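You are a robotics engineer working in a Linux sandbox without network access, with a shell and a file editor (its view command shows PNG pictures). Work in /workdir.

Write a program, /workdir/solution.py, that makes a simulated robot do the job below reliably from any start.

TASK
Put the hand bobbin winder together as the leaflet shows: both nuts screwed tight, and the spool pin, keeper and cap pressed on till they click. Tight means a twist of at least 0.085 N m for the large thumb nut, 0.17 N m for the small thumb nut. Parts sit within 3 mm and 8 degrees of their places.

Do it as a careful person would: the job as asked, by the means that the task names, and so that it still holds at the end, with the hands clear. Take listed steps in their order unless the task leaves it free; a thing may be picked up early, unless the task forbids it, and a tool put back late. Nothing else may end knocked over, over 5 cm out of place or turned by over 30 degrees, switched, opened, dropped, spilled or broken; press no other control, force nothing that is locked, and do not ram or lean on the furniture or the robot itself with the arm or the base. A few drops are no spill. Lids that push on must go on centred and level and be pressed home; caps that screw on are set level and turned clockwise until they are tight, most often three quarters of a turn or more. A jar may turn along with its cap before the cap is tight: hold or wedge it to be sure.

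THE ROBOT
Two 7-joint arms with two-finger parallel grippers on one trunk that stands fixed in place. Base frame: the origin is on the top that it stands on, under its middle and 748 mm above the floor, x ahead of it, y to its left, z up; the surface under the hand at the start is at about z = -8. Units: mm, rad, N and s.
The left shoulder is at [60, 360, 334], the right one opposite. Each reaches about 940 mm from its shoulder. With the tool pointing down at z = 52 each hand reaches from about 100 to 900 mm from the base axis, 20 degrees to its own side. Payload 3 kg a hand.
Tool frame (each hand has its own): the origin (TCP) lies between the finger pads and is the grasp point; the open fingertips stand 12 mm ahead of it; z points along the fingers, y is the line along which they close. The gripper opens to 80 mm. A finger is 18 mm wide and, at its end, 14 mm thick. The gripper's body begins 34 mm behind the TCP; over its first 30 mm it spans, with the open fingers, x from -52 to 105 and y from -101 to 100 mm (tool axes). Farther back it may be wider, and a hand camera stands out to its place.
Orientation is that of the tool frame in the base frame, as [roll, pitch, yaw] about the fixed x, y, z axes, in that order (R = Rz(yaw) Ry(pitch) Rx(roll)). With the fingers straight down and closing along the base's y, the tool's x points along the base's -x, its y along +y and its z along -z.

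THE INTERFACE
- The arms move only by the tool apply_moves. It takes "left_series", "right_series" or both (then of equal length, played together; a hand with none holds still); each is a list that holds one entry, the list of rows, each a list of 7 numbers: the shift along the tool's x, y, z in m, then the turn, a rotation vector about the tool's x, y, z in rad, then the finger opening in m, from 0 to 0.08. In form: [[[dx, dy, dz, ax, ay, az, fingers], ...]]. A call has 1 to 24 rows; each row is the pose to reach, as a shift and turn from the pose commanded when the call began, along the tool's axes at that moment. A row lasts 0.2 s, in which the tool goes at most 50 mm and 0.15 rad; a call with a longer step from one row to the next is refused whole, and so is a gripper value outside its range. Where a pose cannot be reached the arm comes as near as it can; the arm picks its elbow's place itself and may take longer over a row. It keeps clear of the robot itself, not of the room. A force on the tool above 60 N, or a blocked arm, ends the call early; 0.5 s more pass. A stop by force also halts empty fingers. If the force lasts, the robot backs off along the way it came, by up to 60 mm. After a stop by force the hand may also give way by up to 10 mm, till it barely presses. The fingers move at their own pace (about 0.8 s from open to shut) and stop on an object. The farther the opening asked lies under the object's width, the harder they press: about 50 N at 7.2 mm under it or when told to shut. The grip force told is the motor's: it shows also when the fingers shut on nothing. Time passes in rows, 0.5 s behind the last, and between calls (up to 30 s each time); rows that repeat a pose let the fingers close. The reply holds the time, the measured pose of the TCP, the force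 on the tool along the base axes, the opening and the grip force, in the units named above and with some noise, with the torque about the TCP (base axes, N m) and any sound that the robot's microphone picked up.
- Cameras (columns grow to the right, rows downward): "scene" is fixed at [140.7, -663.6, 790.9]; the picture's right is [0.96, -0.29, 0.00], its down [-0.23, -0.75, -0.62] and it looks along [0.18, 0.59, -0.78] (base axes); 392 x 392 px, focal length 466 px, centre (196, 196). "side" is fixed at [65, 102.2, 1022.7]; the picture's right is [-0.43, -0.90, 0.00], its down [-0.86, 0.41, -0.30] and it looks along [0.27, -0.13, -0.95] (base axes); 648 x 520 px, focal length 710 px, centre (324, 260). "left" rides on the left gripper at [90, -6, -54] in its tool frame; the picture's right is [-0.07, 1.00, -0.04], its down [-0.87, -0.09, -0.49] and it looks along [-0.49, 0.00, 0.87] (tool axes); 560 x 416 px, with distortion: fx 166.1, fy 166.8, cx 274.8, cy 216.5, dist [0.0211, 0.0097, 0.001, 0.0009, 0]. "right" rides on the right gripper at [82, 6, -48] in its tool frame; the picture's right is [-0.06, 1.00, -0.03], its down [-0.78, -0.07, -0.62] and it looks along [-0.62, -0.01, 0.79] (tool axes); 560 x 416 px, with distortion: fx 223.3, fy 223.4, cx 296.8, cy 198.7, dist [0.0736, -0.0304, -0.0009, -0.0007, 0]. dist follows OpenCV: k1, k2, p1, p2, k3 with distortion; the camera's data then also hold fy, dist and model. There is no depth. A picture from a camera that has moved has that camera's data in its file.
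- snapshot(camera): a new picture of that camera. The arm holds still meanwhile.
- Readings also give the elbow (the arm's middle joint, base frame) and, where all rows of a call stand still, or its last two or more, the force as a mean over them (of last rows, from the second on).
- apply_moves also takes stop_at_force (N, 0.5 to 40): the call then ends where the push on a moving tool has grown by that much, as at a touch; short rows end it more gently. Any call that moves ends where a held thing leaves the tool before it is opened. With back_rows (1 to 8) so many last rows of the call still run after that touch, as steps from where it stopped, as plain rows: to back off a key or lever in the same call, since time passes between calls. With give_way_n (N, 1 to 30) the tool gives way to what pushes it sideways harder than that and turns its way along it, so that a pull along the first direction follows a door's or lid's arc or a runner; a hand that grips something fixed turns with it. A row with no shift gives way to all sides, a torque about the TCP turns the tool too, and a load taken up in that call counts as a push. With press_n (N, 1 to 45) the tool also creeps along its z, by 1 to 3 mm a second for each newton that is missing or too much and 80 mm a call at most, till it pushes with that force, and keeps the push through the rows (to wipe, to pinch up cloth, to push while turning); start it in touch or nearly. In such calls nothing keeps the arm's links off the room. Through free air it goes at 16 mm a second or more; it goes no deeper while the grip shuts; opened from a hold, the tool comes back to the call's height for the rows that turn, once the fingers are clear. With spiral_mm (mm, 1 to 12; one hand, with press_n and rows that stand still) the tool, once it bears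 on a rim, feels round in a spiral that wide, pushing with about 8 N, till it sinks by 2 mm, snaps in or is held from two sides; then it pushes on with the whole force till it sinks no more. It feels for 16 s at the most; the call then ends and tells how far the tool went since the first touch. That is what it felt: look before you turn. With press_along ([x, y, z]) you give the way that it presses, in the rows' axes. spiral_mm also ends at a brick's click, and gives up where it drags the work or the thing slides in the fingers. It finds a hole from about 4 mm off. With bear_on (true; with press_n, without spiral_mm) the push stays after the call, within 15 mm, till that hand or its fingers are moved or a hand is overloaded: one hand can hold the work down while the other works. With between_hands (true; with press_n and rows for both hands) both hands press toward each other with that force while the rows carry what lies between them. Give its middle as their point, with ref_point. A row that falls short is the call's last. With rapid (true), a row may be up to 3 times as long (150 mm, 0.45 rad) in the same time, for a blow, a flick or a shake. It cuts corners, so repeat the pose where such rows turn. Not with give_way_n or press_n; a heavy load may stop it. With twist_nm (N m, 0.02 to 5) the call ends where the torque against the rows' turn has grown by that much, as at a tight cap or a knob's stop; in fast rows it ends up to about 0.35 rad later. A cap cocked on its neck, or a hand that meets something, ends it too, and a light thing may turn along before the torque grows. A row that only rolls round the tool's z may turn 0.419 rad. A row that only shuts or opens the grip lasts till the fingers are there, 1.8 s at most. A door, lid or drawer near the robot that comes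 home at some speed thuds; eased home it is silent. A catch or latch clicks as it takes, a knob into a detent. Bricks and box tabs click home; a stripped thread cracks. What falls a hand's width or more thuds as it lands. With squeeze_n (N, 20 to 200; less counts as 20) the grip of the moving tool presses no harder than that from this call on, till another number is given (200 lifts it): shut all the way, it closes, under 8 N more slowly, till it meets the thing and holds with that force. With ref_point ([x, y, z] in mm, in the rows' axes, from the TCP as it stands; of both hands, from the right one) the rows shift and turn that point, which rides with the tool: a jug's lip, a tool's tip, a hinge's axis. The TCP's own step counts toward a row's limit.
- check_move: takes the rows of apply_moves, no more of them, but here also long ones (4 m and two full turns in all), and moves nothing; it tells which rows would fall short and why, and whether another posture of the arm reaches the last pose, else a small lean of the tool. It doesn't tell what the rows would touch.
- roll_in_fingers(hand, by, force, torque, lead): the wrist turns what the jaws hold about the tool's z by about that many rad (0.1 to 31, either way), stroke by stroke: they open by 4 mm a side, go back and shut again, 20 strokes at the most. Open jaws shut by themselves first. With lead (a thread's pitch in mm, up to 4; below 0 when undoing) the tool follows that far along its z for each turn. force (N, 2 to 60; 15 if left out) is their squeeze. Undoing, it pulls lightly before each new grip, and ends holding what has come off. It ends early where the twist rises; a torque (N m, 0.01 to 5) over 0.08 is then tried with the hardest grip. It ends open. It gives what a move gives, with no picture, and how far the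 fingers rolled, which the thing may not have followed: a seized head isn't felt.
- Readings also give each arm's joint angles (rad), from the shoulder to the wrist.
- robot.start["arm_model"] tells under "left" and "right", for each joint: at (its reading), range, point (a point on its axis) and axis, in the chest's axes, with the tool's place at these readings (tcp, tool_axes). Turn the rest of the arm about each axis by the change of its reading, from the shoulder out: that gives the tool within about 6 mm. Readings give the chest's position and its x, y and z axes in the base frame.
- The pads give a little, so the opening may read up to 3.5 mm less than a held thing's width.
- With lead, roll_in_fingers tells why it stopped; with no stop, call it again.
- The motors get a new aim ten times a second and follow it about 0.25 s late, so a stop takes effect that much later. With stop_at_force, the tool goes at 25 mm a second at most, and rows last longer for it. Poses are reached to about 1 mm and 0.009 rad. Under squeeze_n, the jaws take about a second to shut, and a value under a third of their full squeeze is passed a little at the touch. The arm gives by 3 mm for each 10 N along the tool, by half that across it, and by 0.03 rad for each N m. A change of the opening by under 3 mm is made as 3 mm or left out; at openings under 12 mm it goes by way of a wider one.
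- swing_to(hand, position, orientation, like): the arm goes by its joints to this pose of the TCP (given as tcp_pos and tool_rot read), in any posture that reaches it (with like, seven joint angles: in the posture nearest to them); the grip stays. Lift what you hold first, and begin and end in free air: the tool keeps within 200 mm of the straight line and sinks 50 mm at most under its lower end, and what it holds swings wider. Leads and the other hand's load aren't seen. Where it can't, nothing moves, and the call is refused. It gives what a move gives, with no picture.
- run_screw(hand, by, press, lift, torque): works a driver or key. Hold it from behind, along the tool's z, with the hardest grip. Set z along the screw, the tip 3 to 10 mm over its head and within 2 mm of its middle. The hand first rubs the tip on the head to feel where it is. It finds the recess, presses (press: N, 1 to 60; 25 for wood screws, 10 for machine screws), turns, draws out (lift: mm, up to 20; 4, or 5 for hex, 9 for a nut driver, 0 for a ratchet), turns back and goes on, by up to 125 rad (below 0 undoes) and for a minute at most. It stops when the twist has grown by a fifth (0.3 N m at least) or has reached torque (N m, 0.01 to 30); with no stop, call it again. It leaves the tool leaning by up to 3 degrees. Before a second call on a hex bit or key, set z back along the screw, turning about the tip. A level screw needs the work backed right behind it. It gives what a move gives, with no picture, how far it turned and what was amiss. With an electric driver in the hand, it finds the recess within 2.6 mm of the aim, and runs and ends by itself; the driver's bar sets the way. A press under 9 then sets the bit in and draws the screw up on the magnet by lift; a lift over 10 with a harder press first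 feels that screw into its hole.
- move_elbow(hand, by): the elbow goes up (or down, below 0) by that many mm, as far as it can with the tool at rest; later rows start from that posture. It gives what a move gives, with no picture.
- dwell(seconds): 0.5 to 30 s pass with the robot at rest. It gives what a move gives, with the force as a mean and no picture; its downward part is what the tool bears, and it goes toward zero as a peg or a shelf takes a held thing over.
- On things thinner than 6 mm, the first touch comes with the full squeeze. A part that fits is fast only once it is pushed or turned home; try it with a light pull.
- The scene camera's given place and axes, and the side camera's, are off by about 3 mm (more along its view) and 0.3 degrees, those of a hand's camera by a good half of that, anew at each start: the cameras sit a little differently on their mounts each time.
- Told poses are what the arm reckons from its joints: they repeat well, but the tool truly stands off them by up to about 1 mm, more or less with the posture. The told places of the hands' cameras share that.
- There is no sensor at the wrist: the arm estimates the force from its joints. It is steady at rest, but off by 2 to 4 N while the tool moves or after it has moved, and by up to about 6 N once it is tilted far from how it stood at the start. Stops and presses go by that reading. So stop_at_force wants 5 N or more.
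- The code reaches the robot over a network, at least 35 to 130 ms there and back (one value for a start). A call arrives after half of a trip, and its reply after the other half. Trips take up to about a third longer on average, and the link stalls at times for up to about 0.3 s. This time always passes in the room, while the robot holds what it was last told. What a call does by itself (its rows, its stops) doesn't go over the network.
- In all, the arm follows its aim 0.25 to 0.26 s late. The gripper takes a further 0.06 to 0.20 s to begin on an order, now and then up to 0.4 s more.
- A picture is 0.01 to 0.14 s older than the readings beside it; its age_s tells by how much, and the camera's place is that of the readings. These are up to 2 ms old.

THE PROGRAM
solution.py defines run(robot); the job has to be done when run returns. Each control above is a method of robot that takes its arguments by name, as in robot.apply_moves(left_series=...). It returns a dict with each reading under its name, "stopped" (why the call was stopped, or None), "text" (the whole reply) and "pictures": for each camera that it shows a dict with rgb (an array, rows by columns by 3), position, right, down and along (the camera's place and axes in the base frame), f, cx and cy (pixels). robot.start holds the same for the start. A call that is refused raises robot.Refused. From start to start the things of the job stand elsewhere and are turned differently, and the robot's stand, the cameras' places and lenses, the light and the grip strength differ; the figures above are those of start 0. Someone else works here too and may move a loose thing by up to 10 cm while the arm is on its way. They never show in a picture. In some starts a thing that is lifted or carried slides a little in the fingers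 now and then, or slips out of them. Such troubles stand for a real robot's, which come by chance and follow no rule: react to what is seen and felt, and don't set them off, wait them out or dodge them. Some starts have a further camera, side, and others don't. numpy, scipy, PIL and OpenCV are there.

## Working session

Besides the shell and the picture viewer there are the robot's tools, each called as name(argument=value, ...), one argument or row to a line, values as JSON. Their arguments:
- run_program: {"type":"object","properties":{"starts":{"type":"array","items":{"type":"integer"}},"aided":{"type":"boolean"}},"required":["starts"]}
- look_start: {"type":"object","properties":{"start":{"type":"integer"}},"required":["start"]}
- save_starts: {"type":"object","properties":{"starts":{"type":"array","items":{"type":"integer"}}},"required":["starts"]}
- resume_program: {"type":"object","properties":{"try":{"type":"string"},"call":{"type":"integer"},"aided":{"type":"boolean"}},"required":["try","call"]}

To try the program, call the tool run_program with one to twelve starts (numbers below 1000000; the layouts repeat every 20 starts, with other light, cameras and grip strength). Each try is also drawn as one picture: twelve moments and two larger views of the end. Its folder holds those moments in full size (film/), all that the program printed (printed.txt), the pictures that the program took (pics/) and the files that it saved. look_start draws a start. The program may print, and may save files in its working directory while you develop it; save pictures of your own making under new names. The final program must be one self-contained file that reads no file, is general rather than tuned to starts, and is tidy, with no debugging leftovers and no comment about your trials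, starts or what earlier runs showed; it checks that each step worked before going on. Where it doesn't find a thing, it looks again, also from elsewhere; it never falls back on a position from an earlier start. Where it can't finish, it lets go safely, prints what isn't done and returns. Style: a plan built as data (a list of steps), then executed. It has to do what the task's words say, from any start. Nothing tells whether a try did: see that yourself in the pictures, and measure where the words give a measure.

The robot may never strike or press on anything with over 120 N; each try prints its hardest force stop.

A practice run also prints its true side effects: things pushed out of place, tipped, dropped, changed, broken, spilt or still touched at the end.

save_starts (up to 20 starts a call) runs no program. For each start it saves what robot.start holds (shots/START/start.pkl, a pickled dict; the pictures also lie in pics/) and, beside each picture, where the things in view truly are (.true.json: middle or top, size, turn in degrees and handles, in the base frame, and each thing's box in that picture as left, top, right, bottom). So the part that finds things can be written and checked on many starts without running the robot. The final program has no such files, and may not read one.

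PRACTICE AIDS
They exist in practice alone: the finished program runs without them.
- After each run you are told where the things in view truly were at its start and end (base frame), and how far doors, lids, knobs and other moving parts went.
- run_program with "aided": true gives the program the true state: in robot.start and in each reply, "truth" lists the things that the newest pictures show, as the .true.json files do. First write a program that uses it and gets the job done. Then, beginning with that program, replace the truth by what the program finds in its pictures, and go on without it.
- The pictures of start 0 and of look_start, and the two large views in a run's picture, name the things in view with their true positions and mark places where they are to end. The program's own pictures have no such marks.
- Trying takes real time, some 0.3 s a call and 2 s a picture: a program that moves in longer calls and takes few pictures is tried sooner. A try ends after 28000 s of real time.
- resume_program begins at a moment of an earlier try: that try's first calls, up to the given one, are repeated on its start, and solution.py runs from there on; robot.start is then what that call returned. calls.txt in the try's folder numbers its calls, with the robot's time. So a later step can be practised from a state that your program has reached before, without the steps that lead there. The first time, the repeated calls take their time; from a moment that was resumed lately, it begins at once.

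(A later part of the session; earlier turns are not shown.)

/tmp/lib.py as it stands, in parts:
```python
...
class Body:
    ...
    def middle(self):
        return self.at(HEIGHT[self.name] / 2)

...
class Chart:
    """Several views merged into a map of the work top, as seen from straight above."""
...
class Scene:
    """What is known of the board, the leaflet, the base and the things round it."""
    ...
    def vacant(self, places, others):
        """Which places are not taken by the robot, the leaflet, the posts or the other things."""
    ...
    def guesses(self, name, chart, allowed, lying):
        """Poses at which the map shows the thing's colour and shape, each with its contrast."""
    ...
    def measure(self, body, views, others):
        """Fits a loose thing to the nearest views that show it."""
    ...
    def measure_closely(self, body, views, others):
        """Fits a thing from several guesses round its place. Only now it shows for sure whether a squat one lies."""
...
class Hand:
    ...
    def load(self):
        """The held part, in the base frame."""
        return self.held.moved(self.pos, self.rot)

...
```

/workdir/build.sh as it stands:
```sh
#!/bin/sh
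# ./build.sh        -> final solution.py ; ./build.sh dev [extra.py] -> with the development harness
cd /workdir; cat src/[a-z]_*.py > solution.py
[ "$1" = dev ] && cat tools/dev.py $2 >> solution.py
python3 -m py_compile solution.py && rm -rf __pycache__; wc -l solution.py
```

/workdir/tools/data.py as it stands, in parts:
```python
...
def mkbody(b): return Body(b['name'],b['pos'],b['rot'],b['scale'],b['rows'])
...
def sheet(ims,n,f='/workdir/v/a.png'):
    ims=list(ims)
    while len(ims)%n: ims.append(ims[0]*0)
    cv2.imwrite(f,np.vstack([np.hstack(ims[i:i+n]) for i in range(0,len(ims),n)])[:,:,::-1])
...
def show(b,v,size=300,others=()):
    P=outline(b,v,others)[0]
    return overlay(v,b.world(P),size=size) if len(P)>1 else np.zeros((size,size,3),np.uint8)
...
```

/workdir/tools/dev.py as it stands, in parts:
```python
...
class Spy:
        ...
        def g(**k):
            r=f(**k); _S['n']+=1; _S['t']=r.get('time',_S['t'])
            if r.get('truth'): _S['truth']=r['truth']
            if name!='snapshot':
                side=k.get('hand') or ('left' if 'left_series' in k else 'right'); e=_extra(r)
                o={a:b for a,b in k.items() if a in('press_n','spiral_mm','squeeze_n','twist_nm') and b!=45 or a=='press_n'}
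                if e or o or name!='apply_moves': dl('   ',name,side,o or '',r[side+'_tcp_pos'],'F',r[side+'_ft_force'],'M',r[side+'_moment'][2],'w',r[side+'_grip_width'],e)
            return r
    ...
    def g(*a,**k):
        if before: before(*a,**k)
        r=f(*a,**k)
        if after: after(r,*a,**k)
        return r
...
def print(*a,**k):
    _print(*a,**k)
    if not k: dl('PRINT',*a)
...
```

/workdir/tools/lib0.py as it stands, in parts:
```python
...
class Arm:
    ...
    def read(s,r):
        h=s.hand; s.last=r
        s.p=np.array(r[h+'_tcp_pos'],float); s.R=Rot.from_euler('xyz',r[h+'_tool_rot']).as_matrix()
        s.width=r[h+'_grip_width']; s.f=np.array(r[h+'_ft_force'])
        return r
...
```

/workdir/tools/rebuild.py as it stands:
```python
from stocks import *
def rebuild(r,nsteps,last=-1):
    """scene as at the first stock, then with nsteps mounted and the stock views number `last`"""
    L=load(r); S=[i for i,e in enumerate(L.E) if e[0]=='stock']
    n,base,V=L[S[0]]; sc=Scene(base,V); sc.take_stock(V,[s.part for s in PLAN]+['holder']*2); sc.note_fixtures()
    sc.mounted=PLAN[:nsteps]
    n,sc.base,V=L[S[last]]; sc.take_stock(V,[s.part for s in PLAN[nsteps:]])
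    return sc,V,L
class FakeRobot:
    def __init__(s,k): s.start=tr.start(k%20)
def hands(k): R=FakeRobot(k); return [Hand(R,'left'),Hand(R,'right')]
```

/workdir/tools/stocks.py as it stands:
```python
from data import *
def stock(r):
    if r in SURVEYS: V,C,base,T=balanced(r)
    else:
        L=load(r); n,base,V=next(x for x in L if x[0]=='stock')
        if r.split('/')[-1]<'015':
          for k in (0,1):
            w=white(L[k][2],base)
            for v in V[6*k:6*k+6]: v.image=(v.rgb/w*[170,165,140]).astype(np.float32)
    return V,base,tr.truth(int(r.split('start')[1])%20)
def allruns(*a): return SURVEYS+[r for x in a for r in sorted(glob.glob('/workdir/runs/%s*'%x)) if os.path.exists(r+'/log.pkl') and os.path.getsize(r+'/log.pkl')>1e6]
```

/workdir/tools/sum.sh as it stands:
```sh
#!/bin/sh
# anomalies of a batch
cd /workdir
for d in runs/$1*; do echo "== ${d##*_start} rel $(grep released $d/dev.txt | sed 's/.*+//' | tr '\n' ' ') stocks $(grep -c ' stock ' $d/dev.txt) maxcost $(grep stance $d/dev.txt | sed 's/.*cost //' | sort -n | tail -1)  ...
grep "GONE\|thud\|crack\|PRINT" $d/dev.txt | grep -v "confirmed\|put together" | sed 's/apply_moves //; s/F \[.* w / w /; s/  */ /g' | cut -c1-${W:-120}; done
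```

```bash
cat /tmp/bash_jobs.1000/55d028ba981d/std*
```

```text
real	38m36.576s
user	73m23.053s
sys	0m59.688s
034_start120 14 [('spool pin', 20, 1.65)]
034_start132 14 [('spool pin', 7, 1.62)]
047_start160 14 [('spool pin', 5, 1.63)]
049_start160 14 [('spool pin', 5, 1.63)]
049_start172 14 [('spool pin', 11, 1.65)]
049_start174 14 [('spool pin', 8, 1.78)]
050_start180 14 [('spool pin', 36, 1.64)]
057_start232 14 [('large thumb nut', 1, 0.25), ('spool pin', 12, 1.64)]
058_start240 14 [('spool pin', 12, 1.66)]
061_start280 14 [('spool pin', 26, 1.64)]
069_start292 14 [('spool pin', 5, 1.66)]
069_start294 13 []
070_start294 13 []
070_start312 14 [('large thumb nut', 1, 0.16), ('spool pin', 13, 1.64)]
72 surveys
crank wheel | worst margins [('070_start299', ((0.43, 0.8, 0.54), (0, 0, 0))), ('050_start179', ((0.45, 0.53, 0.86), (0, 0, 0))), ('057_start232', ((0.45, 0.61, 0.73), (0, 0, 0)))] | strongest false (0.03, 0.11, 0.27)
long-arm bobbin | worst margins [('070_start295', ((0.31, 0.36, 0.86), (0, 0, 0))), ('047_start163', ((0.33, 0.38, 0.88), (0, 0, 0))), ('057_start232', ((0.36, 0.47, 0.77), (0, 0, 0)))] | strongest false (0.12, 0.22, 0.54)
spool cap | worst margins [('070_start299', ((0.33, 0.59, 0.56), (0, 0, 0))), ('049_start171', ((0.37, 0.41, 0.89), (0, 0, 0))), ('050_start177', ((0.4, 0.42, 0.96), (0, 0, 0)))] | strongest false (0, 0, 0)
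bobbin keeper | worst margins [('061_start285', ((0.5, 0.55, 0.91), (0.04, 0.1, 0.37))), ('070_start298', ((0.5, 0.52, 0.96), (0.03, 0.08, 0.39))), ('034_start121', ((0.52, 0.57, 0.92), (0.04, 0.07, 0.5)))] | strongest false (0.1, 0.18, 0.54)
small thumb nut | worst margins [('070_start299', ((0.23, 0.43, 0.53), (0.06, 0.1, 0.55))), ('034_start123', ((0.35, 0.44, 0.81), (0.06, 0.12, 0.54))), ('058_start240', ((0.36, 0.4, 0.9), (0.07, 0.11, 0.61)))] | strongest false (0.2, 0.28, 0.73)
large spool | worst margins [('070_start299', ((0.23, 0.32, 0.71), (0.06, 0.31, 0.18))), ('047_start163', ((0.33, 0.37, 0.89), (0.13, 0.38, 0.34))), ('057_start223', ((0.27, 0.31, 0.86), (0.07, 0.27, 0.25)))] | strongest false (0.25, 0.35, 0.7)
tension disc | worst margins [('058_start249', ((0.39, 0.48, 0.81), (0.05, 0.26, 0.2))), ('050_start180', ((0.48, 0.52, 0.91), (0.09, 0.2, 0.46))), ('069_start289', ((0.49, 0.54, 0.92), (0.07, 0.3, 0.23)))] | strongest false (0.14, 0.27, 0.53)
large thumb nut | worst margins [('050_start178', ((0.35, 0.46, 0.75), (0.25, 0.49, 0.51))), ('057_start255', ((0.29, 0.39, 0.76), (0.19, 0.47, 0.41))), ('070_start295', ((0.26, 0.29, 0.89), (0.16, 0.48, 0.34)))] | strongest false (0.3, 0.46, 0.66)
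spool pin | worst margins [('069_start294', ((0, 0, 0), (0.09, 0.27, 0.32))), ('070_start294', ((0, 0, 0), (0.07, 0.27, 0.28))), ('050_start180', ((0.2, 0.3, 0.68), (0.08, 0.28, 0.29)))] | strongest false (0.22, 0.39, 0.56)
drive spindle | worst margins [('050_start180', ((0.32, 0.41, 0.78), (0.03, 0.1, 0.27))), ('069_start292', ((0.34, 0.4, 0.86), (0.05, 0.17, 0.3))), ('070_start299', ((0.44, 0.71, 0.63), (0.08, 0.27, 0.28)))] | strongest false (0.27, 0.31, 0.87)
tension spring | worst margins [('050_start173', ((0.4, 0.47, 0.85), (0.21, 0.23, 0.93))), ('057_start238', ((0.27, 0.54, 0.51), (0.04, 0.17, 0.25))), ('058_start247', ((0.33, 0.67, 0.5), (0.09, 0.23, 0.42)))] | strongest false (0.21, 0.23, 0.93)
```

```bash
cd /workdir && grep -h "calibrate" runs/070_start299/dev.txt runs/050_start179/dev.txt | cut -c1-140; grep "follow\|locate_base" runs/070_start299/dev.txt | head -14 | cut -c1-130; ./py <<'E'
from rebuild import *
for r in sorted(glob.glob('/workdir/runs/0[5-7][01789]_*')):
    if r.split('/')[-1][:3] not in ('057','058','061','069','070'): continue
    f=open(r+'/log.pkl','rb'); E=[pickle.load(f) for _ in range(2)]
    a,b=[mkbody(e[1]) for e in E]
    print(r[-3:],(a.pos-b.pos).round(1),'%.3f %.3f'%(a.scale,b.scale),end=' | ')
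V,base,T=stock('/workdir/runs/070_start299')
print()
print([(t['name'],np.round(t['centre'])) for t in T])
E
```

```text
  37 #22   fit 0 calibrate base d [-0.87 -1.07  1.24] w [ 0.    0.   -0.28] q 0.89 s 0.9297
  78 #51   fit 1 calibrate base d [-2.92  0.17  0.66] w [0.   0.   0.96] q 0.80 s 0.9299
  38 #22   fit 0 calibrate base d [ 0.4   1.24 -5.11] w [ 0.    0.   -0.22] q 0.81 s 0.9297
  80 #51   fit 1 calibrate base d [-0.09  1.61  2.72] w [0.   0.   0.35] q 0.89 s 0.9249
 134 #71   follow 3 crank wheel [ 404.35 -310.72   19.65] [-1.36 -0.05  0.21] ax [0. 0. 1.] q 0.66 
 156 #86   fit 4 locate_base base d [-0.07 -0.24  0.88] w [0.   0.   0.04] q 0.77 s 0.9315
 174 #99   fit 7 locate_base base d [-0.01  0.11 -0.12] w [0.   0.   0.01] q 0.83 s 0.9313
 184 #108   follow 9 large thumb nut [ 439.78 -453.74   11.66] [-1.95  0.17  0.57] ax [0. 0. 1.] q 0.59 
 207 #122   fit 10 locate_base base d [-0.05  0.09 -0.17] w [ 0.    0.   -0.09] q 0.85 s 0.9317
 409 #167   fit 13 locate_base base d [-0.5  -0.49 -0.25] w [ 0.    0.   -0.45] q 0.84 s 0.9339
 451 #202   fit 27 locate_base base d [-0.1  -0.25 -0.23] w [ 0.    0.   -0.01] q 0.84 s 0.9340
 460 #209   follow 29 drive spindle [478.69 -99.31  37.36] [ 0.91 -0.92 -0.93] ax [0. 0. 1.] q 0.74 
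 484 #223   fit 30 locate_base base d [0.12 0.3  0.31] w [ 0.    0.   -0.04] q 0.82 s 0.9337
 502 #234   fit 32 locate_base base d [ 0.4  -0.21  0.4 ] w [ 0.    0.   -0.12] q 0.89 s 0.9324
 509 #241   follow 34 long-arm bobbin [332.83 261.19  10.76] [0.01 0.68 1.15] ax [0. 0. 1.] q 0.65 
 530 #254   fit 35 locate_base base d [-0.19 -0.02  0.19] w [ 0.    0.   -0.14] q 0.84 s 0.9317
 544 #263   fit 38 locate_base base d [0.11 0.1  0.07] w [0.   0.   0.07] q 0.89 s 0.9303
 565 #275   follow 40 bobbin keeper [399.5  260.07  11.68] [-0.15  0.43 -0.17] ax [0. 0. 1.] q 0.94 
223 [ 0.1 -0.5  0.6] 0.958 0.962 | 228 [0.2 0.5 0.5] 0.982 0.982 | 232 [-0.7 -0.8 -0.8] 0.963 0.965 | 235 [ 0.2 -0.2 -0.9] 0.942 0.939 | 236 [0.4 0.7 0.6] 0.965 0.970 | 238 [-0.7  0.1  0. ] 0.994 0.994 | 255 [ 0.7  0.2 -2.2] 0.944 0.934 | 275 [ 0.1  0.2 -1. ] 0.944 0.938 | 240 [-0.1 -0.2 -0.3] 0.926 0.925 | 241 [-0. -0. -0.] 0.928 0.926 | 242 [ 0.5  1.  -1.4] 0.959 0.950 | 244 [-0.3  0.1 -0.6] 0.980 0.978 | 245 [0.3 0.1 0.4] 0.980 0.982 | 246 [-0.4 -0.  -0. ] 0.945 0.946 | 247 [ 0.  -0.9  1.2] 0.975 0.978 | 249 [-0.5  0.4 -1. ] 0.972 0.969 | 280 [ 0.6  0.2 -0.1] 0.928 0.926 | 281 [ 0.1  0.  -1.1] 0.926 0.921 | 282 [-0.2 -0.9 -0. ] 0.955 0.952 | 283 [-0.2 -0.6 -1.2] 0.965 0.960 | 284 [0.4 0.1 0.2] 0.982 0.979 | 285 [ 0.4 -1.  -0.5] 0.984 0.981 | 286 [ 0.4  0.9 -1.2] 0.953 0.946 | 287 [-1.6 -1.2  0. ] 0.967 0.965 | 286 [ 0.4  1.  -0. ] 0.949 0.948 | 288 [-0.2  0.4  0.4] 0.979 0.981 | 289 [-0.6 -0.1 -1.2] 0.965 0.960 | 290 [-0.7 -0.3  1.6] 0.943 0.950 | 291 [-0.9  0.4  0.3] 0.936 0.941 | 292 [ 0.2 -0.3  1.3] 0.958 0.959 | 293 [-0.4 -0.2  0.2] 0.954 0.956 | 294 [ 0.3 -0.5 -0.1] 0.963 0.963 | 294 [ 0.3 -0.5  0.1] 0.962 0.964 | 295 [-0.9 -0.4  1. ] 0.938 0.942 | 296 [-0.6 -0.3 -0.4] 0.976 0.976 | 297 [-0.1  0.5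 -0.8] 0.963 0.962 | 298 [-0.3  0.3  0.2] 0.995 0.993 | 299 [-0.2 -0.2 -2.6] 0.930 0.930 | 301 [-0.2 -0.2  1.3] 0.925 0.936 | 312 [ 0.  -0.2 -1.8] 0.966 0.958 | 
[('bobbin keeper', array([400., 260.,  12.])), ('bobbin winder leaflet', array([ 618., -109.,  128.])), ('crank wheel', array([ 403., -311.,   22.])), ('drive spindle', array([ 480., -101.,   35.])), ('large spool', array([477.,  13.,  33.])), ('large thumb nut', array([ 437., -454.,   11.])), ('long-arm bobbin', array([333., 262.,  10.])), ('project board', array([350., -79.,   9.])), ('small thumb nut', array([ 306., -296.,   11.])), ('spool cap', array([ 317., -457.,   12.])), ('spool pin', array([486., 168.,  17.])), ('tension disc', array([365., 163.,  18.])), ('tension disc', array([369., 228.,  18.])), ('tension spring', array([ 434., -395.,   12.])), ('winder base', array([317., -77.,  41.]))]
```

```bash
cd /workdir && cat src/b_vision.py
```

```text
# --------------------------------------------------------------------------- pictures

def hand_boxes(opening):
    """Boxes (low corner, high corner) round the palm and the fingers, in the tool frame."""
    boxes = [([-33, -102, -110], [33, 102, -34])]
    for half, inner, outer, back, front in ((9, 0, 15, -6, 12), (10.5, 3, 22, -20, -6), (11.5, 8, 29, -34, -20)):
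        for side in (1, -1):
            low, high = sorted((side * (opening / 2 + inner), side * (opening / 2 + outer)))
            boxes.append(([-half, low, back], [half, high, front]))
    return np.array(boxes, float)


class View:
    """A hand camera's picture, with the camera's and the hand's pose."""

    def __init__(self, picture, tcp, tool, opening, mount_error, gain=1.0, load=None):
        self.rgb = picture["rgb"]
        self.image = (self.rgb * gain).astype(np.float32)
        self.focal = np.array([picture["f"], picture.get("fy", picture["f"])])
        self.centre = np.array([picture["cx"], picture["cy"]])
        self.dist = np.array(picture.get("dist", np.zeros(5)), float)
        self.tcp, self.tool, self.opening, self.load = tcp, tool, opening, load
        u, _, vt = np.linalg.svd(np.array([picture[k] for k in ("right", "down", "along")]).T)
        self.told = np.array(picture["position"], float), u @ vt
        self.correct(mount_error)

    def correct(self, mount_error):
        """The error is a shift in the tool frame and a turn in hundredths of a radian."""
        self.pos = self.told[0] + self.tool @ mount_error[:3]
        self.axes = self.told[1] @ turn(mount_error[3:] / 100)

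    def project(self, points):
        d = (points - self.pos) @ self.axes
        depth = np.maximum(d[..., 2], 1e-3)
        x, y = d[..., 0] / depth, d[..., 1] / depth
        k1, k2, p1, p2, k3 = self.dist
        r2 = np.minimum(x * x + y * y, 3.5)
        k = 1 + r2 * (k1 + r2 * (k2 + r2 * k3))
        bent = [x * k + 2 * p1 * x * y + p2 * (r2 + 2 * x * x),
                y * k + 2 * p2 * x * y + p1 * (r2 + 2 * y * y)]
        return np.clip(np.stack(bent, -1) * self.focal + self.centre, -1e4, 1e4)

    def sample(self, pixels, how=cv2.INTER_LINEAR):
        pixels = pixels.astype(np.float32)
        return cv2.remap(self.image, pixels[..., 0], pixels[..., 1], how, borderMode=cv2.BORDER_REPLICATE)

    def sees(self, points):
        """Which points lie in the picture and are not hidden by the hand."""
        pixels = self.project(points)
        size = np.array(self.rgb.shape[1::-1])
        seen = ((pixels > 3) & (pixels < size - 4)).all(-1)
        seen &= unit(points - self.pos) @ self.axes[:, 2] > 0.48
        eye = (self.pos - self.tcp) @ self.tool
        rays = (points - self.pos) @ self.tool + 1e-9
        for low, high in hand_boxes(self.opening):
            a, b = (low - 1.3 - eye) / rays, (high + 1.3 - eye) / rays
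            enter, leave = np.minimum(a, b).max(-1), np.maximum(a, b).min(-1)
            seen &= ~((enter < leave) & (enter < 1) & (leave > 0))
        return seen


def hidden(eye, points, rows):
    """Which points the cylinders hide from the eye; all in the cylinders' frame."""
    ray = eye - points + 1e-9
    covered = np.zeros(len(points), bool)
    a = (ray[:, :2] ** 2).sum(1)
    for x, y, r, low, high in rows[rows[:, 4] > rows[:, 3]]:
        off = points[:, :2] - (x, y)
        b = (off * ray[:, :2]).sum(1)
        root = np.sqrt(np.maximum(b * b - a * ((off ** 2).sum(1) - (r - 0.15) ** 2), 0))
        u, w = (low + 0.05 - points[:, 2]) / ray[:, 2], (high - 0.05 - points[:, 2]) / ray[:, 2]
        enter = np.maximum((-b - root) / a, np.minimum(u, w))
        leave = np.minimum((-b + root) / a, np.maximum(u, w))
        covered |= (enter < leave) & (leave > 0) & (enter < 1)
    return covered


def plate_rim(step=4.0):
    """Points and tangents round the top of the base plate."""
    half = np.array(PLATE_HALF)
    points, tangents = [], []
    for quarter in range(4):
        out = np.round([np.cos(quarter * np.pi / 2), np.sin(quarter * np.pi / 2)])
        along = np.array([-out[1], out[0]])
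        reach = abs(along @ half) - PLATE_CORNER
        for t in np.arange(-reach, reach, step):
            points.append([*(out * half + t * along), PLATE_TOP])
            tangents.append([*along, 0])
        for angle in (quarter + np.linspace(0.1, 0.9, 5)) * np.pi / 2:
            out = np.array([np.cos(angle), np.sin(angle)])
            points.append([*(np.sign(out) * (half - PLATE_CORNER) + PLATE_CORNER * out), PLATE_TOP])
            tangents.append([-out[1], out[0], 0])
    return np.array(points), np.array(tangents)


PLATE_RIM = plate_rim()


def outline(body, view, others=()):
    """Points and tangents, in the body's frame, of those of its edges that the view shows."""
    eye = body.local(view.pos)
    points, tangents = ([PLATE_RIM[0]], [PLATE_RIM[1]]) if body.name == "base" else ([], [])
    for x, y, r, low, high in body.rows:
        distance = np.linalg.norm(eye - (x, y, high))
        step = 2.5 * distance / view.focal[0]
        angle = np.linspace(0, 2 * np.pi, int(np.clip(2 * np.pi * r / step, 8, 90)), endpoint=False)
        for z in {low, high}:
            points.append(np.c_[x + r * np.cos(angle), y + r * np.sin(angle), np.full_like(angle, z)])
            tangents.append(np.c_[-np.sin(angle), np.cos(angle), np.zeros_like(angle)])
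        aside = np.hypot(eye[0] - x, eye[1] - y)
        count = int((high - low) / step * aside / distance)
        if aside > r and count:
            z = low + (np.arange(count) + 0.5) / count * (high - low)
            for side in (1, -1):
                a = np.arctan2(eye[1] - y, eye[0] - x) + side * np.arccos(r / aside)
                points.append(np.c_[np.tile([x + r * np.cos(a), y + r * np.sin(a)], (count, 1)), z])
                tangents.append(np.tile(UP, (count, 1)))
    points, tangents = np.vstack(points), np.vstack(tangents)
    placed = body.world(points)
    seen = view.sees(placed) & ~hidden(eye, points, body.rows)
    for other in [*others, view.load] if view.load and view.load.name != body.name else others:
        seen &= ~hidden(other.local(view.pos), other.local(placed), other.rows)
    return points[seen], tangents[seen]


def edge_normals(body, view, points, tangents):
    pixels = view.project(body.world(points))
    along = unit(view.project(body.world(points + 0.2 * tangents)) - pixels)
    return pixels, np.c_[-along[:, 1], along[:, 0]]


def find_edges(view, pixels, normals, reach):
    """For each pixel, how far along its normal the picture has an edge, and how clear it is."""
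    steps = np.arange(-reach - 1.5, reach + 1.51, 0.5)
    line = pixels[:, None] + steps[None, :, None] * normals[:, None]
    along = (normals[:, ::-1] * (1, -1))[:, None]
    colour = sum(view.sample(line + k * along, how=cv2.INTER_CUBIC) for k in (-1, 0, 1)) / 3
    slope = np.linalg.norm(colour[:, 2:] - colour[:, :-2], axis=-1)
    slope /= colour.mean((1, 2))[:, None] + 40
    before, here, after, steps = slope[:, :-2], slope[:, 1:-1], slope[:, 2:], steps[2:-2]
    merit = ((here >= before) & (here > after)) * np.sqrt(here) * np.exp(-0.72 * (steps / reach) ** 2)
    best = np.arange(len(pixels)), merit.argmax(1)
    bend = np.minimum(before[best] - 2 * here[best] + after[best], -1e-9)
    offset = steps[best[1]] + np.clip(0.25 * (before[best] - after[best]) / bend, -0.25, 0.25)
    return offset, np.clip((here[best] - 0.025) / 0.09, 0, 1) * (merit[best] > 0)


def shifted(body, change):
    """The body after a shift, a turn about its middle (rad / 100) and a growth (percent)."""
    middle = np.array([0, 0, (body.rows[:, 3].min() + body.rows[:, 4].max()) / 2])
    rot = turn(change[3:6] / 100) @ body.rot
    pos = body.world(middle) + change[:3] - body.scale * rot @ middle
    return replace(body, pos=pos, rot=rot, scale=body.scale * (1 + change[6] / 100))


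def fit(body, views, shift, lean=(0, 0, 0), growth=0, reaches=(4, 2.5, 1.5), others=(), mount=None):
    """Moves the body till its outline lies on the pictures' edges.

    shift (mm), lean (rad) and growth (percent) tell how far it may be off. A camera's mount
    error, if given, is refined in place. Returns the body and the share of its outline found.
    """
    spread = np.r_[shift, 100 * np.array(lean), growth, [3, 3, 3, 0.4, 0.4, 0.4]]
    spread[7:] *= mount is not None
    free = spread > 0
    change = np.r_[np.zeros(7), np.zeros(6) if mount is None else mount]

    def adopt(values):
        change[free] = values
        if mount is not None:
            mount[:] = change[7:]
            for view in views:
                view.correct(mount)
        return shifted(body, change)

    def misfit(values):
        moved = adopt(values)
        gaps = np.concatenate([((view.project(moved.world(points)) - found) * normals).sum(1) * clear
                               for view, points, found, normals, clear in matches])
        softened = np.sign(gaps) * softness * np.sqrt(np.log1p((gaps / softness) ** 2))
        return np.r_[softened, 0.7 * values / spread[free]]

    moved = adopt(change[free])
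    for reach in reaches:
        matches, softness = [], reach / 4
        for view in views:
            points, tangents = outline(moved, view, others)
            if len(points):
                pixels, normals = edge_normals(moved, view, points, tangents)
                offset, clear = find_edges(view, pixels, normals, reach)
                matches.append((view, points, pixels + offset[:, None] * normals, normals, clear))
        if not matches:
            return moved, 0.0
        moved = adopt(least_squares(misfit, change[free], method="lm", max_nfev=6 * (free.sum() + 1)).x)
    hits = [clear * (abs(((view.project(moved.world(points)) - found) * normals).sum(1)) < 0.8)
            for view, points, found, normals, clear in matches]
    return moved, float(np.concatenate(hits).mean())


def best_of(fits):
    return max(fits, key=lambda result: result[1])
```

```bash
cd /workdir && ./build.sh dev && python3 -c "import ast;ast.parse(open('solution.py').read())" && rm -rf old/src_071 && cp -r src old/src_071 && df -h . | tail -1 && du -sh runs
```

```text
1884 solution.py
/dev/vda        252G   19G   63G  23% /
17G	runs
```

run_program(
  starts=[294,295,299,320,322,323,324,325],
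)

```text
start 294: the program ran to its end; ended at 1743 s after 847 calls; force stops 0; side effects: none; picture: runs/071_start294/film.png
truly, at the start (base frame, mm): crank wheel middle [423.0, -263.0, 24.0], turned 18.0 degrees; drive spindle middle [466.0, -30.0, 38.0], turned -174.0 degrees; long-arm bobbin middle [370.0, -472.0, 11.0], turned 11.0 degrees; tension disc middle [341.0, 179.0, 20.0], turned -73.0 degrees; tension disc middle [335.0, 246.0, 20.0], turned -87.0 degrees; large spool middle [487.0, 35.0, 36.0], turned -49.0 degrees; large thumb nut middle [310.0, -293.0, 13.0], turned -28.0 degrees; bobbin keeper middle [490.0, -415.0, 13.0], turned 5.0 degrees; small thumb nut middle [250.0, 285.0, 13.0], turned 173.0 degrees; spool pin middle [560.0, 332.0, 9.0], turned -143.0 degrees; spool cap middle [340.0, -393.0, 14.0], turned 49.0 degrees; bobbin winder leaflet middle [636.0, -57.0, 129.0], turned -85.0 degrees; project board middle [363.0, -71.0, 10.0], turned -85.0 degrees; winder base middle [329.0, -74.0, 43.0], turned -85.0 degrees
truly, at the end (base frame, mm): crank wheel middle [337.0, -121.0, 58.0], turned 105.0 degrees; drive spindle middle [304.0, -65.0, 59.0], turned -151.0 degrees; long-arm bobbin middle [304.0, -65.0, 76.0], turned 104.0 degrees; tension disc middle [289.0, 0.0, 42.0], turned -24.0 degrees; tension disc middle [290.0, 0.0, 47.0], turned 20.0 degrees; tension spring middle [290.0, 0.0, 57.0], turned -46.0 degrees; large spool middle [355.0, 11.0, 79.0], turned -119.0 degrees; large thumb nut middle [337.0, -122.0, 76.0], turned -11.0 degrees; bobbin keeper middle [304.0, -65.0, 89.0], turned 73.0 degrees; small thumb nut middle [289.0, 0.0, 71.0], turned -76.0 degrees; spool pin middle [354.0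, 11.0, 75.0], turned 54.0 degrees; spool cap middle [354.0, 11.0, 118.0], turned 116.0 degrees; door lever middle [701.0, 843.0, 277.0], turned to -0.0 degrees (shut 0.0, open 40.0)
truly, parts that move: door lever turns from 0 (shut) to 40 (open) degrees: -0 at the start, -0 to -0 on the way, -0 at the end
The winder is put together.
confirmed 12 real 2019 cpu 155 mem 258

start 295: the program ran to its end; ended at 1451 s after 698 calls; force stops 0; side effects: none; picture: runs/071_start295/film.png
truly, at the start (base frame, mm): crank wheel middle [392.0, -269.0, 19.0], turned -161.0 degrees; drive spindle middle [445.0, -103.0, 32.0], turned 2.0 degrees; long-arm bobbin middle [249.0, -319.0, 6.0], turned -135.0 degrees; tension disc middle [349.0, 196.0, 15.0], turned -105.0 degrees; tension disc middle [355.0, 262.0, 15.0], turned 94.0 degrees; tension spring middle [297.0, -388.0, 9.0], turned 91.0 degrees; large spool middle [458.0, 26.0, 30.0], turned 22.0 degrees; large thumb nut middle [236.0, -387.0, 8.0], turned -128.0 degrees; bobbin keeper middle [343.0, 308.0, 8.0], turned -173.0 degrees; small thumb nut middle [526.0, 177.0, -1.0], turned 175.0 degrees; spool pin middle [425.0, 241.0, 13.0], turned 34.0 degrees; spool cap middle [427.0, -409.0, 9.0], turned -16.0 degrees; bobbin winder leaflet middle [599.0, -73.0, 125.0], turned -95.0 degrees; project board middle [326.0, -47.0, 6.0], turned -95.0 degrees
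truly, at the end (base frame, mm): crank wheel middle [291.0, -91.0, 52.0], turned -169.0 degrees; drive spindle middle [270.0, -30.0, 53.0], turned 83.0 degrees; long-arm bobbin middle [270.0, -30.0, 69.0], turned -52.0 degrees; tension disc middle [268.0, 34.0, 37.0], turned -64.0 degrees; tension disc middle [267.0, 35.0, 41.0], turned 164.0 degrees; tension spring middle [267.0, 34.0, 51.0], turned 83.0 degrees; large spool middle [332.0, 33.0, 73.0], turned -35.0 degrees; large thumb nut middle [291.0, -90.0, 70.0], turned -109.0 degrees; bobbin keeper middle [270.0, -30.0, 82.0], turned -171.0 degrees; small thumb nut middle [267.0, 35.0, 65.0], turned 154.0 degrees; spool pin middle [331.0, 33.0, 69.0], turned 115.0 degrees; spool cap middle [331.0, 33.0, 110.0], turned 42.0 degrees
small thumb nut: it stood too cramped and has been slid out first
The winder is put together.
confirmed 12 real 1622 cpu 133 mem 257

start 299: the program ran to its end; ended at 1347 s after 682 calls; force stops 0; side effects: none; picture: runs/071_start299/film.png
truly, at the start (base frame, mm): crank wheel middle [403.0, -312.0, 22.0], turned 127.0 degrees; drive spindle middle [480.0, -101.0, 35.0], turned 70.0 degrees; long-arm bobbin middle [333.0, 262.0, 10.0], turned 48.0 degrees; tension disc middle [365.0, 163.0, 18.0], turned -89.0 degrees; tension disc middle [369.0, 228.0, 18.0], turned -112.0 degrees; tension spring middle [434.0, -395.0, 12.0], turned 83.0 degrees; large spool middle [477.0, 12.0, 33.0], turned -32.0 degrees; large thumb nut middle [437.0, -454.0, 11.0], turned 51.0 degrees; bobbin keeper middle [400.0, 260.0, 12.0], turned 83.0 degrees; small thumb nut middle [306.0, -296.0, 11.0], turned 27.0 degrees; spool pin middle [486.0, 167.0, 17.0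], turned 33.0 degrees; spool cap middle [317.0, -458.0, 12.0], turned 71.0 degrees; bobbin winder leaflet middle [618.0, -109.0, 128.0], turned -92.0 degrees; project board middle [350.0, -79.0, 9.0], turned -94.0 degrees; winder base middle [317.0, -77.0, 41.0], turned -94.0 degrees
truly, at the end (base frame, mm): crank wheel middle [318.0, -123.0, 54.0], turned 127.0 degrees; drive spindle middle [294.0, -64.0, 56.0], turned -155.0 degrees; long-arm bobbin middle [294.0, -64.0, 72.0], turned 46.0 degrees; tension disc middle [290.0, 0.0, 39.0], turned -112.0 degrees; tension disc middle [290.0, 0.0, 44.0], turned -134.0 degrees; tension spring middle [289.0, -1.0, 54.0], turned -169.0 degrees; large spool middle [353.0, 1.0, 75.0], turned -101.0 degrees; large thumb nut middle [317.0, -123.0, 72.0], turned -62.0 degrees; bobbin keeper middle [294.0, -64.0, 84.0], turned 119.0 degrees; small thumb nut middle [289.0, 0.0, 68.0], turned 154.0 degrees; spool pin middle [352.0, 0.0, 71.0], turned -81.0 degrees; spool cap middle [352.0, 0.0, 112.0], turned 177.0 degrees
The winder is put together.
confirmed 12 real 1553 cpu 98 mem 258

start 320: the program ran to its end; ended at 1499 s after 734 calls; force stops 0; side effects: none; picture: runs/071_start320/film.png
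truly, at the start (base frame, mm): crank wheel middle [407.0, -228.0, 18.0], turned -138.0 degrees; drive spindle middle [514.0, 28.0, 32.0], turned 117.0 degrees; long-arm bobbin middle [312.0, 328.0, 6.0], turned -178.0 degrees; tension disc middle [390.0, 201.0, 14.0], turned -95.0 degrees; tension disc middle [398.0, 266.0, 14.0], turned -110.0 degrees; tension spring middle [372.0, -394.0, 8.0], turned 97.0 degrees; large spool middle [463.0, 53.0, 30.0], turned -29.0 degrees; large thumb nut middle [297.0, -402.0, 8.0], turned 39.0 degrees; bobbin keeper middle [320.0, 147.0, 8.0], turned 4.0 degrees; small thumb nut middle [305.0, -222.0, 8.0], turned -100.0 degrees; spool pin middle [539.0, 234.0, 7.0], turned -74.0 degrees; spool cap middle [442.0, -392.0, 9.0], turned 42.0 degrees; bobbin winder leaflet middle [636.0, -60.0, 124.0], turned -97.0 degrees; winder base middle [331.0, -35.0, 37.0], turned -96.0 degrees; project board middle [363.0, -39.0, 5.0], turned -96.0 degrees
truly, at the end (base frame, mm): crank wheel middle [328.0, -80.0, 51.0], turned -26.0 degrees; drive spindle middle [308.0, -19.0, 52.0], turned 73.0 degrees; long-arm bobbin middle [308.0, -19.0, 68.0], turned 178.0 degrees; tension disc middle [307.0, 44.0, 36.0], turned -110.0 degrees; tension disc middle [308.0, 44.0, 40.0], turned -123.0 degrees; tension spring middle [308.0, 44.0, 50.0], turned 150.0 degrees; large spool middle [371.0, 42.0, 72.0], turned -3.0 degrees; large thumb nut middle [328.0, -80.0, 68.0], turned -107.0 degrees; bobbin keeper middle [308.0, -19.0, 81.0], turned 9.0 degrees; small thumb nut middle [307.0, 44.0, 64.0], turned -154.0 degrees; spool pin middle [371.0, 41.0, 67.0], turned -8.0 degrees; spool cap middle [371.0, 41.0, 109.0], turned 99.0 degrees
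The winder is put together.
confirmed 12 real 1734 cpu 99 mem 258

start 322: the program ran to its end; ended at 1345 s after 682 calls; force stops 0; side effects: none; picture: runs/071_start322/film.png
truly, at the start (base frame, mm): crank wheel middle [474.0, -138.0, 23.0], turned -55.0 degrees; drive spindle middle [492.0, -25.0, 37.0], turned -103.0 degrees; long-arm bobbin middle [486.0, 387.0, 11.0], turned -70.0 degrees; tension disc middle [378.0, 292.0, 19.0], turned -72.0 degrees; tension disc middle [374.0, 358.0, 19.0], turned 99.0 degrees; tension spring middle [531.0, -349.0, 13.0], turned -40.0 degrees; large spool middle [494.0, 267.0, 35.0], turned -94.0 degrees; large thumb nut middle [376.0, -320.0, 12.0], turned -124.0 degrees; bobbin keeper middle [378.0, 401.0, 13.0], turned -17.0 degrees; small thumb nut middle [529.0, -262.0, 12.0], turned -28.0 degrees; spool pin middle [296.0, 396.0, 18.0], turned 161.0 degrees; spool cap middle [460.0, -294.0, 14.0], turned 40.0 degrees; bobbin winder leaflet middle [667.0, 80.0, 129.0], turned -86.0 degrees; winder base middle [362.0, 43.0, 42.0], turned -86.0 degrees; project board middle [395.0, 46.0, 10.0], turned -86.0 degrees
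truly, at the end (base frame, mm): crank wheel middle [367.0, -4.0, 56.0], turned -56.0 degrees; drive spindle middle [339.0, 55.0, 58.0], turned -120.0 degrees; long-arm bobbin middle [339.0, 55.0, 74.0], turned -98.0 degrees; tension disc middle [330.0, 120.0, 46.0], turned -101.0 degrees; tension disc middle [329.0, 119.0, 41.0], turned 150.0 degrees; tension spring middle [330.0, 120.0, 56.0], turned 18.0 degrees; large spool middle [394.0, 126.0, 78.0], turned -128.0 degrees; large thumb nut middle [367.0, -4.0, 75.0], turned 141.0 degrees; bobbin keeper middle [339.0, 55.0, 87.0], turned -14.0 degrees; small thumb nut middle [330.0, 120.0, 70.0], turned -11.0 degrees; spool pin middle [394.0, 125.0, 74.0], turned -95.0 degrees; spool cap middle [394.0, 125.0, 116.0], turned 86.0 degrees
The winder is put together.
confirmed 12 real 1494 cpu 96 mem 257

start 323: the program ran to its end; ended at 1564 s after 778 calls; force stops 0; side effects: none; picture: runs/071_start323/film.png
truly, at the start (base frame, mm): crank wheel middle [396.0, -235.0, 28.0], turned -110.0 degrees; drive spindle middle [400.0, 64.0, 42.0], turned -28.0 degrees; long-arm bobbin middle [293.0, 361.0, 15.0], turned 29.0 degrees; tension disc middle [333.0, 253.0, 24.0], turned -84.0 degrees; tension disc middle [333.0, 321.0, 24.0], turned -83.0 degrees; tension spring middle [278.0, 192.0, 17.0], turned 71.0 degrees; large spool middle [470.0, 1.0, 40.0], turned -23.0 degrees; large thumb nut middle [502.0, -258.0, 7.0], turned 18.0 degrees; bobbin keeper middle [497.0, -304.0, 7.0], turned 105.0 degrees; small thumb nut middle [286.0, -172.0, 16.0], turned 51.0 degrees; spool pin middle [473.0, 371.0, 16.0], turned -174.0 degrees; spool cap middle [342.0, -365.0, 18.0],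 turned -14.0 degrees; bobbin winder leaflet middle [605.0, -1.0, 133.0], turned -91.0 degrees
truly, at the end (base frame, mm): crank wheel middle [299.0, -46.0, 61.0], turned -177.0 degrees; drive spindle middle [272.0, 15.0, 63.0], turned -8.0 degrees; long-arm bobbin middle [271.0, 15.0, 80.0], turned 29.0 degrees; tension disc middle [264.0, 80.0, 51.0], turned -50.0 degrees; tension disc middle [264.0, 81.0, 46.0], turned 87.0 degrees; tension spring middle [264.0, 79.0, 61.0], turned 139.0 degrees; large spool middle [329.0, 85.0, 83.0], turned 63.0 degrees; large thumb nut middle [299.0, -46.0, 80.0], turned -136.0 degrees; bobbin keeper middle [272.0, 15.0, 93.0], turned -155.0 degrees; small thumb nut middle [264.0, 80.0, 75.0], turned 18.0 degrees; spool pin middle [330.0, 84.0, 79.0], turned 149.0 degrees; spool cap middle [329.0, 84.0, 122.0], turned 10.0 degrees; laundry tub middle [520.0, -905.0, 38.0], turned -87.0 degrees
tension spring: the fingers did not close on it
The winder is put together.
confirmed 12 real 1752 cpu 95 mem 258

start 324: the program ran to its end; ended at 1439 s after 728 calls; force stops 0; side effects: none; picture: runs/071_start324/film.png
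truly, at the start (base frame, mm): crank wheel middle [492.0, -90.0, 28.0], turned -133.0 degrees; drive spindle middle [478.0, 149.0, 42.0], turned 17.0 degrees; long-arm bobbin middle [302.0, -272.0, 15.0], turned 26.0 degrees; tension disc middle [395.0, 303.0, 24.0], turned -98.0 degrees; tension disc middle [396.0, 372.0, 24.0], turned -91.0 degrees; tension spring middle [525.0, -300.0, 17.0], turned 72.0 degrees; large spool middle [512.0, 78.0, 40.0], turned 179.0 degrees; large thumb nut middle [313.0, -149.0, 16.0], turned -14.0 degrees; bobbin keeper middle [449.0, 437.0, 17.0], turned 13.0 degrees; small thumb nut middle [411.0, 416.0, 16.0], turned 30.0 degrees; spool pin middle [327.0, 337.0, 22.0], turned 148.0 degrees; spool cap middle [527.0, -199.0, 18.0], turned -155.0 degrees; bobbin winder leaflet middle [664.0, 43.0, 132.0], turned -91.0 degrees; project board middle [389.0, 49.0, 14.0], turned -91.0 degrees; winder base middle [355.0, 49.0, 48.0], turned -91.0 degrees
truly, at the end (base frame, mm): crank wheel middle [358.0, 2.0, 62.0], turned 129.0 degrees; drive spindle middle [331.0, 63.0, 64.0], turned 19.0 degrees; long-arm bobbin middle [331.0, 63.0, 81.0], turned 70.0 degrees; tension disc middle [324.0, 130.0, 51.0], turned -130.0 degrees; tension disc middle [324.0, 129.0, 46.0], turned -100.0 degrees; tension spring middle [325.0, 129.0, 61.0], turned 126.0 degrees; large spool middle [391.0, 134.0, 84.0], turned 132.0 degrees; large thumb nut middle [358.0, 1.0, 81.0], turned 164.0 degrees; bobbin keeper middle [331.0, 63.0, 94.0], turned -61.0 degrees; small thumb nut middle [324.0, 130.0, 76.0], turned -133.0 degrees; spool pin middle [391.0, 133.0, 80.0], turned -65.0 degrees; spool cap middle [391.0, 134.0, 123.0], turned -108.0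 degrees; laundry tub middle [569.0, -861.0, 34.0], turned -87.0 degrees
The winder is put together.
confirmed 12 real 1655 cpu 107 mem 257

start 325: the program ran to its end; ended at 1416 s after 678 calls; force stops 0; side effects: none; picture: runs/071_start325/film.png
truly, at the start (base frame, mm): crank wheel middle [514.0, -248.0, 23.0], turned 72.0 degrees; drive spindle middle [514.0, 28.0, 37.0], turned 4.0 degrees; long-arm bobbin middle [451.0, 322.0, 10.0], turned -14.0 degrees; tension disc middle [377.0, 187.0, 19.0], turned -67.0 degrees; tension disc middle [369.0, 256.0, 19.0], turned 96.0 degrees; tension spring middle [359.0, 324.0, 13.0], turned 150.0 degrees; large spool middle [529.0, -132.0, 35.0], turned -174.0 degrees; large thumb nut middle [350.0, -422.0, 12.0], turned -43.0 degrees; bobbin keeper middle [549.0, -411.0, 12.0], turned 124.0 degrees; small thumb nut middle [384.0, -269.0, 12.0], turned -22.0 degrees; spool pin middle [513.0, 230.0, 18.0], turned -102.0 degrees; spool cap middle [446.0, -429.0, 13.0], turned -95.0 degrees; bobbin winder leaflet middle [679.0, -35.0, 128.0], turned -83.0 degrees; winder base middle [372.0, -70.0, 43.0], turned -83.0 degrees; project board middle [406.0, -66.0, 9.0], turned -83.0 degrees
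truly, at the end (base frame, mm): crank wheel middle [381.0, -118.0, 58.0], turned 95.0 degrees; drive spindle middle [346.0, -61.0, 59.0], turned -16.0 degrees; long-arm bobbin middle [346.0, -61.0, 76.0], turned -18.0 degrees; tension disc middle [329.0, 5.0, 47.0], turned -80.0 degrees; tension disc middle [329.0, 4.0, 42.0], turned 130.0 degrees; tension spring middle [330.0, 4.0, 57.0], turned -141.0 degrees; large spool middle [396.0, 16.0, 80.0], turned -129.0 degrees; large thumb nut middle [381.0, -119.0, 76.0], turned 180.0 degrees; bobbin keeper middle [346.0, -61.0, 89.0], turned -161.0 degrees; small thumb nut middle [329.0, 4.0, 72.0], turned -166.0 degrees; spool pin middle [395.0, 17.0, 76.0], turned 108.0 degrees; spool cap middle [395.0, 17.0, 120.0], turned -37.0 degrees; door lever middle [720.0, 857.0, 276.0], turned to -0.0 degrees (shut 0.0, open 40.0)
truly, parts that move: door lever turns from 0 (shut) to 40 (open) degrees: -0 at the start, -0 to -0 on the way, -0 at the end
The winder is put together.
confirmed 12 real 1726 cpu 96 mem 257
```

```bash
cd /workdir; tools/sum.sh 071; W=170 ./dv 071_start323 "STEP tension spring" | head -40
```

```text
== 294 rel 0 20 20 20 20 20 20 20 20 20  stocks 4 maxcost 3.6 spirals 1 notches 11 held 0 short 0
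== 295 rel 0 20 20 20 20 20 20 20 20 20  stocks 1 maxcost 12.0 spirals 0 notches 11 held 0 short 0
 198 #106 follow 9 long-arm bobbin [ 249.95 -319.22 5.7 ] GONE
 911 #448 PRINT small thumb nut: it stood too cramped and has been slid out first
== 299 rel 0 20 20 20 20 20 20 20 20 20  stocks 1 maxcost 3.6 spirals 0 notches 10 held 0 short 0
== 320 rel 0 20 20 20 20 20 20 20 20 20  stocks 1 maxcost 3.9 spirals 0 notches 11 held 0 short 0
== 322 rel -0 20 20 20 20 20 20 20 20 20  stocks 1 maxcost 3.2 spirals 0 notches 7 held 0 short 0
 138 #72 follow 3 crank wheel [ 474.02 -138.84 18.67] GONE
== 323 rel 0 20 20 20 20 20 20 20 20 20  stocks 2 maxcost 4.8 spirals 2 notches 11 held 0 short 0
 820 #422 PRINT tension spring: the fingers did not close on it
== 324 rel 0 20 20 20 20 20 20 20 20 20  stocks 1 maxcost 3.1 spirals 1 notches 7 held 0 short 0
== 325 rel -0 20 20 20 20 20 20 20 20 20  stocks 1 maxcost 3.4 spirals 0 notches 11 held 0 short 0
 184 #104 follow 8 large thumb nut [ 349.45 -422.75 12.18] GONE
 792 #405 STEP tension spring
 799 #412 follow 63 tension spring [278.75 191.75 17.17] [-0.12 -0.33 -0.32] ax [0. 0. 1.] q 0.94 
 799 #412 stance right [278.25 191.66 25.45] [2.58 -0.15 0. ] cost 3.2
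 817 #420 right {'squeeze_n': 20} [278.1,191.7,25.2] F [-0.9,0.1,1.5] M 0.08 w 0.0 
 820 #422 PRINT tension spring: the fingers did not close on it
 832 #427 swing_to right [359.6,-620.1,289.6] F [-0.1,0.4,1.0] M 0.07 w 23.0 
 836 #429 swing_to right [359.8,-620.1,289.4] F [-0.8,0.5,0.2] M -0.06 w 23.0 
 840 #431 swing_to left [360.7,619.9,289.4] F [1.8,0.4,1.8] M 0.04 w 80.0 
 846 #433 swing_to left [469.6,79.8,195.1] F [1.8,0.4,-2.3] M -0.24 w 80.0 
 861 #447 swing_to left [360.2,620.3,290.1] F [0.9,-1.3,-0.3] M -0.09 w 80.0 
 866 #449 swing_to right [360.1,-620.4,289.3] F [-0.7,0.3,1.4] M -0.01 w 80.0 
 872 #451 swing_to right [469.8,-80.2,194.7] F [0.2,0.6,-0.5] M 0.11 w 80.0 
 885 #463 swing_to right [340.6,-439.8,195.1] F [0.0,0.0,0.6] M -0.02 w 80.0 
 888 #466 stock 64 5 of 5 [('pool cap',342,-365,18),('humb nut',286,-172,16),('ge spool',471,0,39),('pool pin',474,371,16,'L'),('n spring',325,228,17)]
 900 #469 swing_to right [324.8,228.1,145.1] F [-0.8,0.9,-0.1] M -0.13 w 80.0 
 904 #475 follow 65 tension spring [324.69 227.84 17.48] [-0.03 0.13 -0.99] ax [0. 0. 1.] q 0.92 
 904 #475 stance right [324.65 227.96 23.88] [1.33 -0. 0. ] cost 3.7
 919 #480 right {'squeeze_n': 20} [324.5,227.8,24.1] F [-0.8,1.2,1.2] M 0.02 w 14.0 
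 919 #480 held [-0.22 -0. 15.11] tilt -0.002
 928 #488 fit 66 locate_base base d [-0.01 0.18 -0.05] w [0. 0. 0.07] q 0.92 s 0.9653
 928 #488 sight_load 67 [0. 0. 0.]
 936 #490 right [264.6,80.3,67.5] F [-0.8,0.1,1.0] M 0.02 w 14.0 stopped by force
 936 #490 lowered [-80.48 -33.86 45.42] rest 44.6 [2.52 -0. -0. ]
 938 #491 released +20
 944 #497 fit 68 locate_base base d [-0.06 -0.01 0.36] w [0. 0. -0.11] q 0.93 s 0.9643
 944 #497 fit 69 <genexpr> tension spring d [-0.77 -0.4 0.71] w [0. 0. 0.] q 0.74 
 944 #497 STEP small thumb nut
 954 #501 swing_to right [359.8,-620.3,289.6] F [-1.5,0.1,0.0] M -0.01 w 80.0 
 958 #503 swing_to right [359.7,-620.4,290.2] F [-1.2,0.3,0.7] M -0.01 w 80.0 
 960 #504 swing_to left [360.4,620.8,290.0] F [1.1,-2.2,0.8] M -0.11 w 80.0 
 972 #507 swing_to left [285.7,-172.2,144.5] F [1.2,-0.6,-1.7] M -0.07 w 80.0 
 976 #513 follow 70 small thumb nut [286.18 -171.84 16.09] [-0.06 0.73 0.13] ax [0. 0. 1.] q 0.86 
 976 #513 stance left [286.12 -171.11 25.34] [-4.35 -0. 0. ] cost 2.0
 990 #520 left {'squeeze_n': 200.0} [286.0,-171.3,24.9] F [0.1,-0.8,1.0] M 0.14 w 23.0 
 990 #520 held [-0.18 -0. 15.41] tilt -0.003
1003 #529 fit 71 locate_base base d [-0.22 -0.72 -0.25] w [0. 0. -0.12] q 0.88 s 0.9679
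1003 #529 sight_load 72 [0. 0. 0.]
1010 #532 left [263.9,79.6,88.8] F [0.4,-2.3,0.2] M -0.03 w 23.0 stopped by force
1010 #532 lowered [-79.91 -34.21 66.88] rest 67 [-1.73 -0. 0. ]
1036 #543 roll_in_fingers left [263.5,80.1,82.9] F [1.3,-2.2,0.4] M -0.1 w 37.4 fingers rolled: 3.002 | strokes: 2
```

```bash
cd /workdir && ./py <<'E'
from rebuild import *
ims=[]
for r,i in (('071_start295',9),('071_start295',10),('071_start322',3),('071_start325',8)):
    L=load(r); n,b,V=L[i]
    S=[k for k,e in enumerate(L.E) if e[0]=='stock']; _,base,V0=L[S[0]]; sc=Scene(base,V0)
    f,q=sc.measure_closely(b,V,[])
    ch=Chart(V,b.middle[:2]-140,b.middle[:2]+140)
    G=[(round(float(c),2),g.pos.round()) for c,g in sc.guesses(b.name,ch,ch.covered&sc.vacant(ch.grid,[]),False)]
    print(r,n,b.pos,f.pos,round(q,2),[round(sc.measure(f,[v],[])[1],2) for v in V],'cov',ch.covered[70,70],'vac',sc.vacant(b.middle[:2],[]),G[:2],[v.tcp.round() for v in V])
    ims+=[cv2.resize(v.rgb,(300,220)) for v in V]+[cv2.resize(show(f,V[-1]),(300,220))]
sheet(ims,4)
E
```

```text
071_start295 follow long-arm bobbin [ 249.95 -319.22    0.44] [ 248.41 -318.93    0.49] 0.19 [0.67, 0.02, 0.02] cov True vac True [(0.26, array([ 248., -319.,    1.])), (0.01, array([ 220., -267.,    1.]))] [array([ 236., -387.,  137.]), array([ 235., -337.,   62.]), array([ 236., -387.,   63.])]Traceback (most recent call last):
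  File "/tmp/s5XXa.py", line 7, in <module>
    f,q=sc.measure_closely(b,V,[])
        ~~~~~~~~~~~~~~~~~~^^^^^^^^
  File "/tmp/lib.py", line 619, in measure_closely
    name, place = body.name, body.middle[:2]
                             ^^^^^^^^^^^
  File "/tmp/lib.py", line 139, in middle
    return self.at(HEIGHT[self.name] / 2)
                   ~~~~~~^^^^^^^^^^^
KeyError: 'base'
```

View /workdir/v/a.png

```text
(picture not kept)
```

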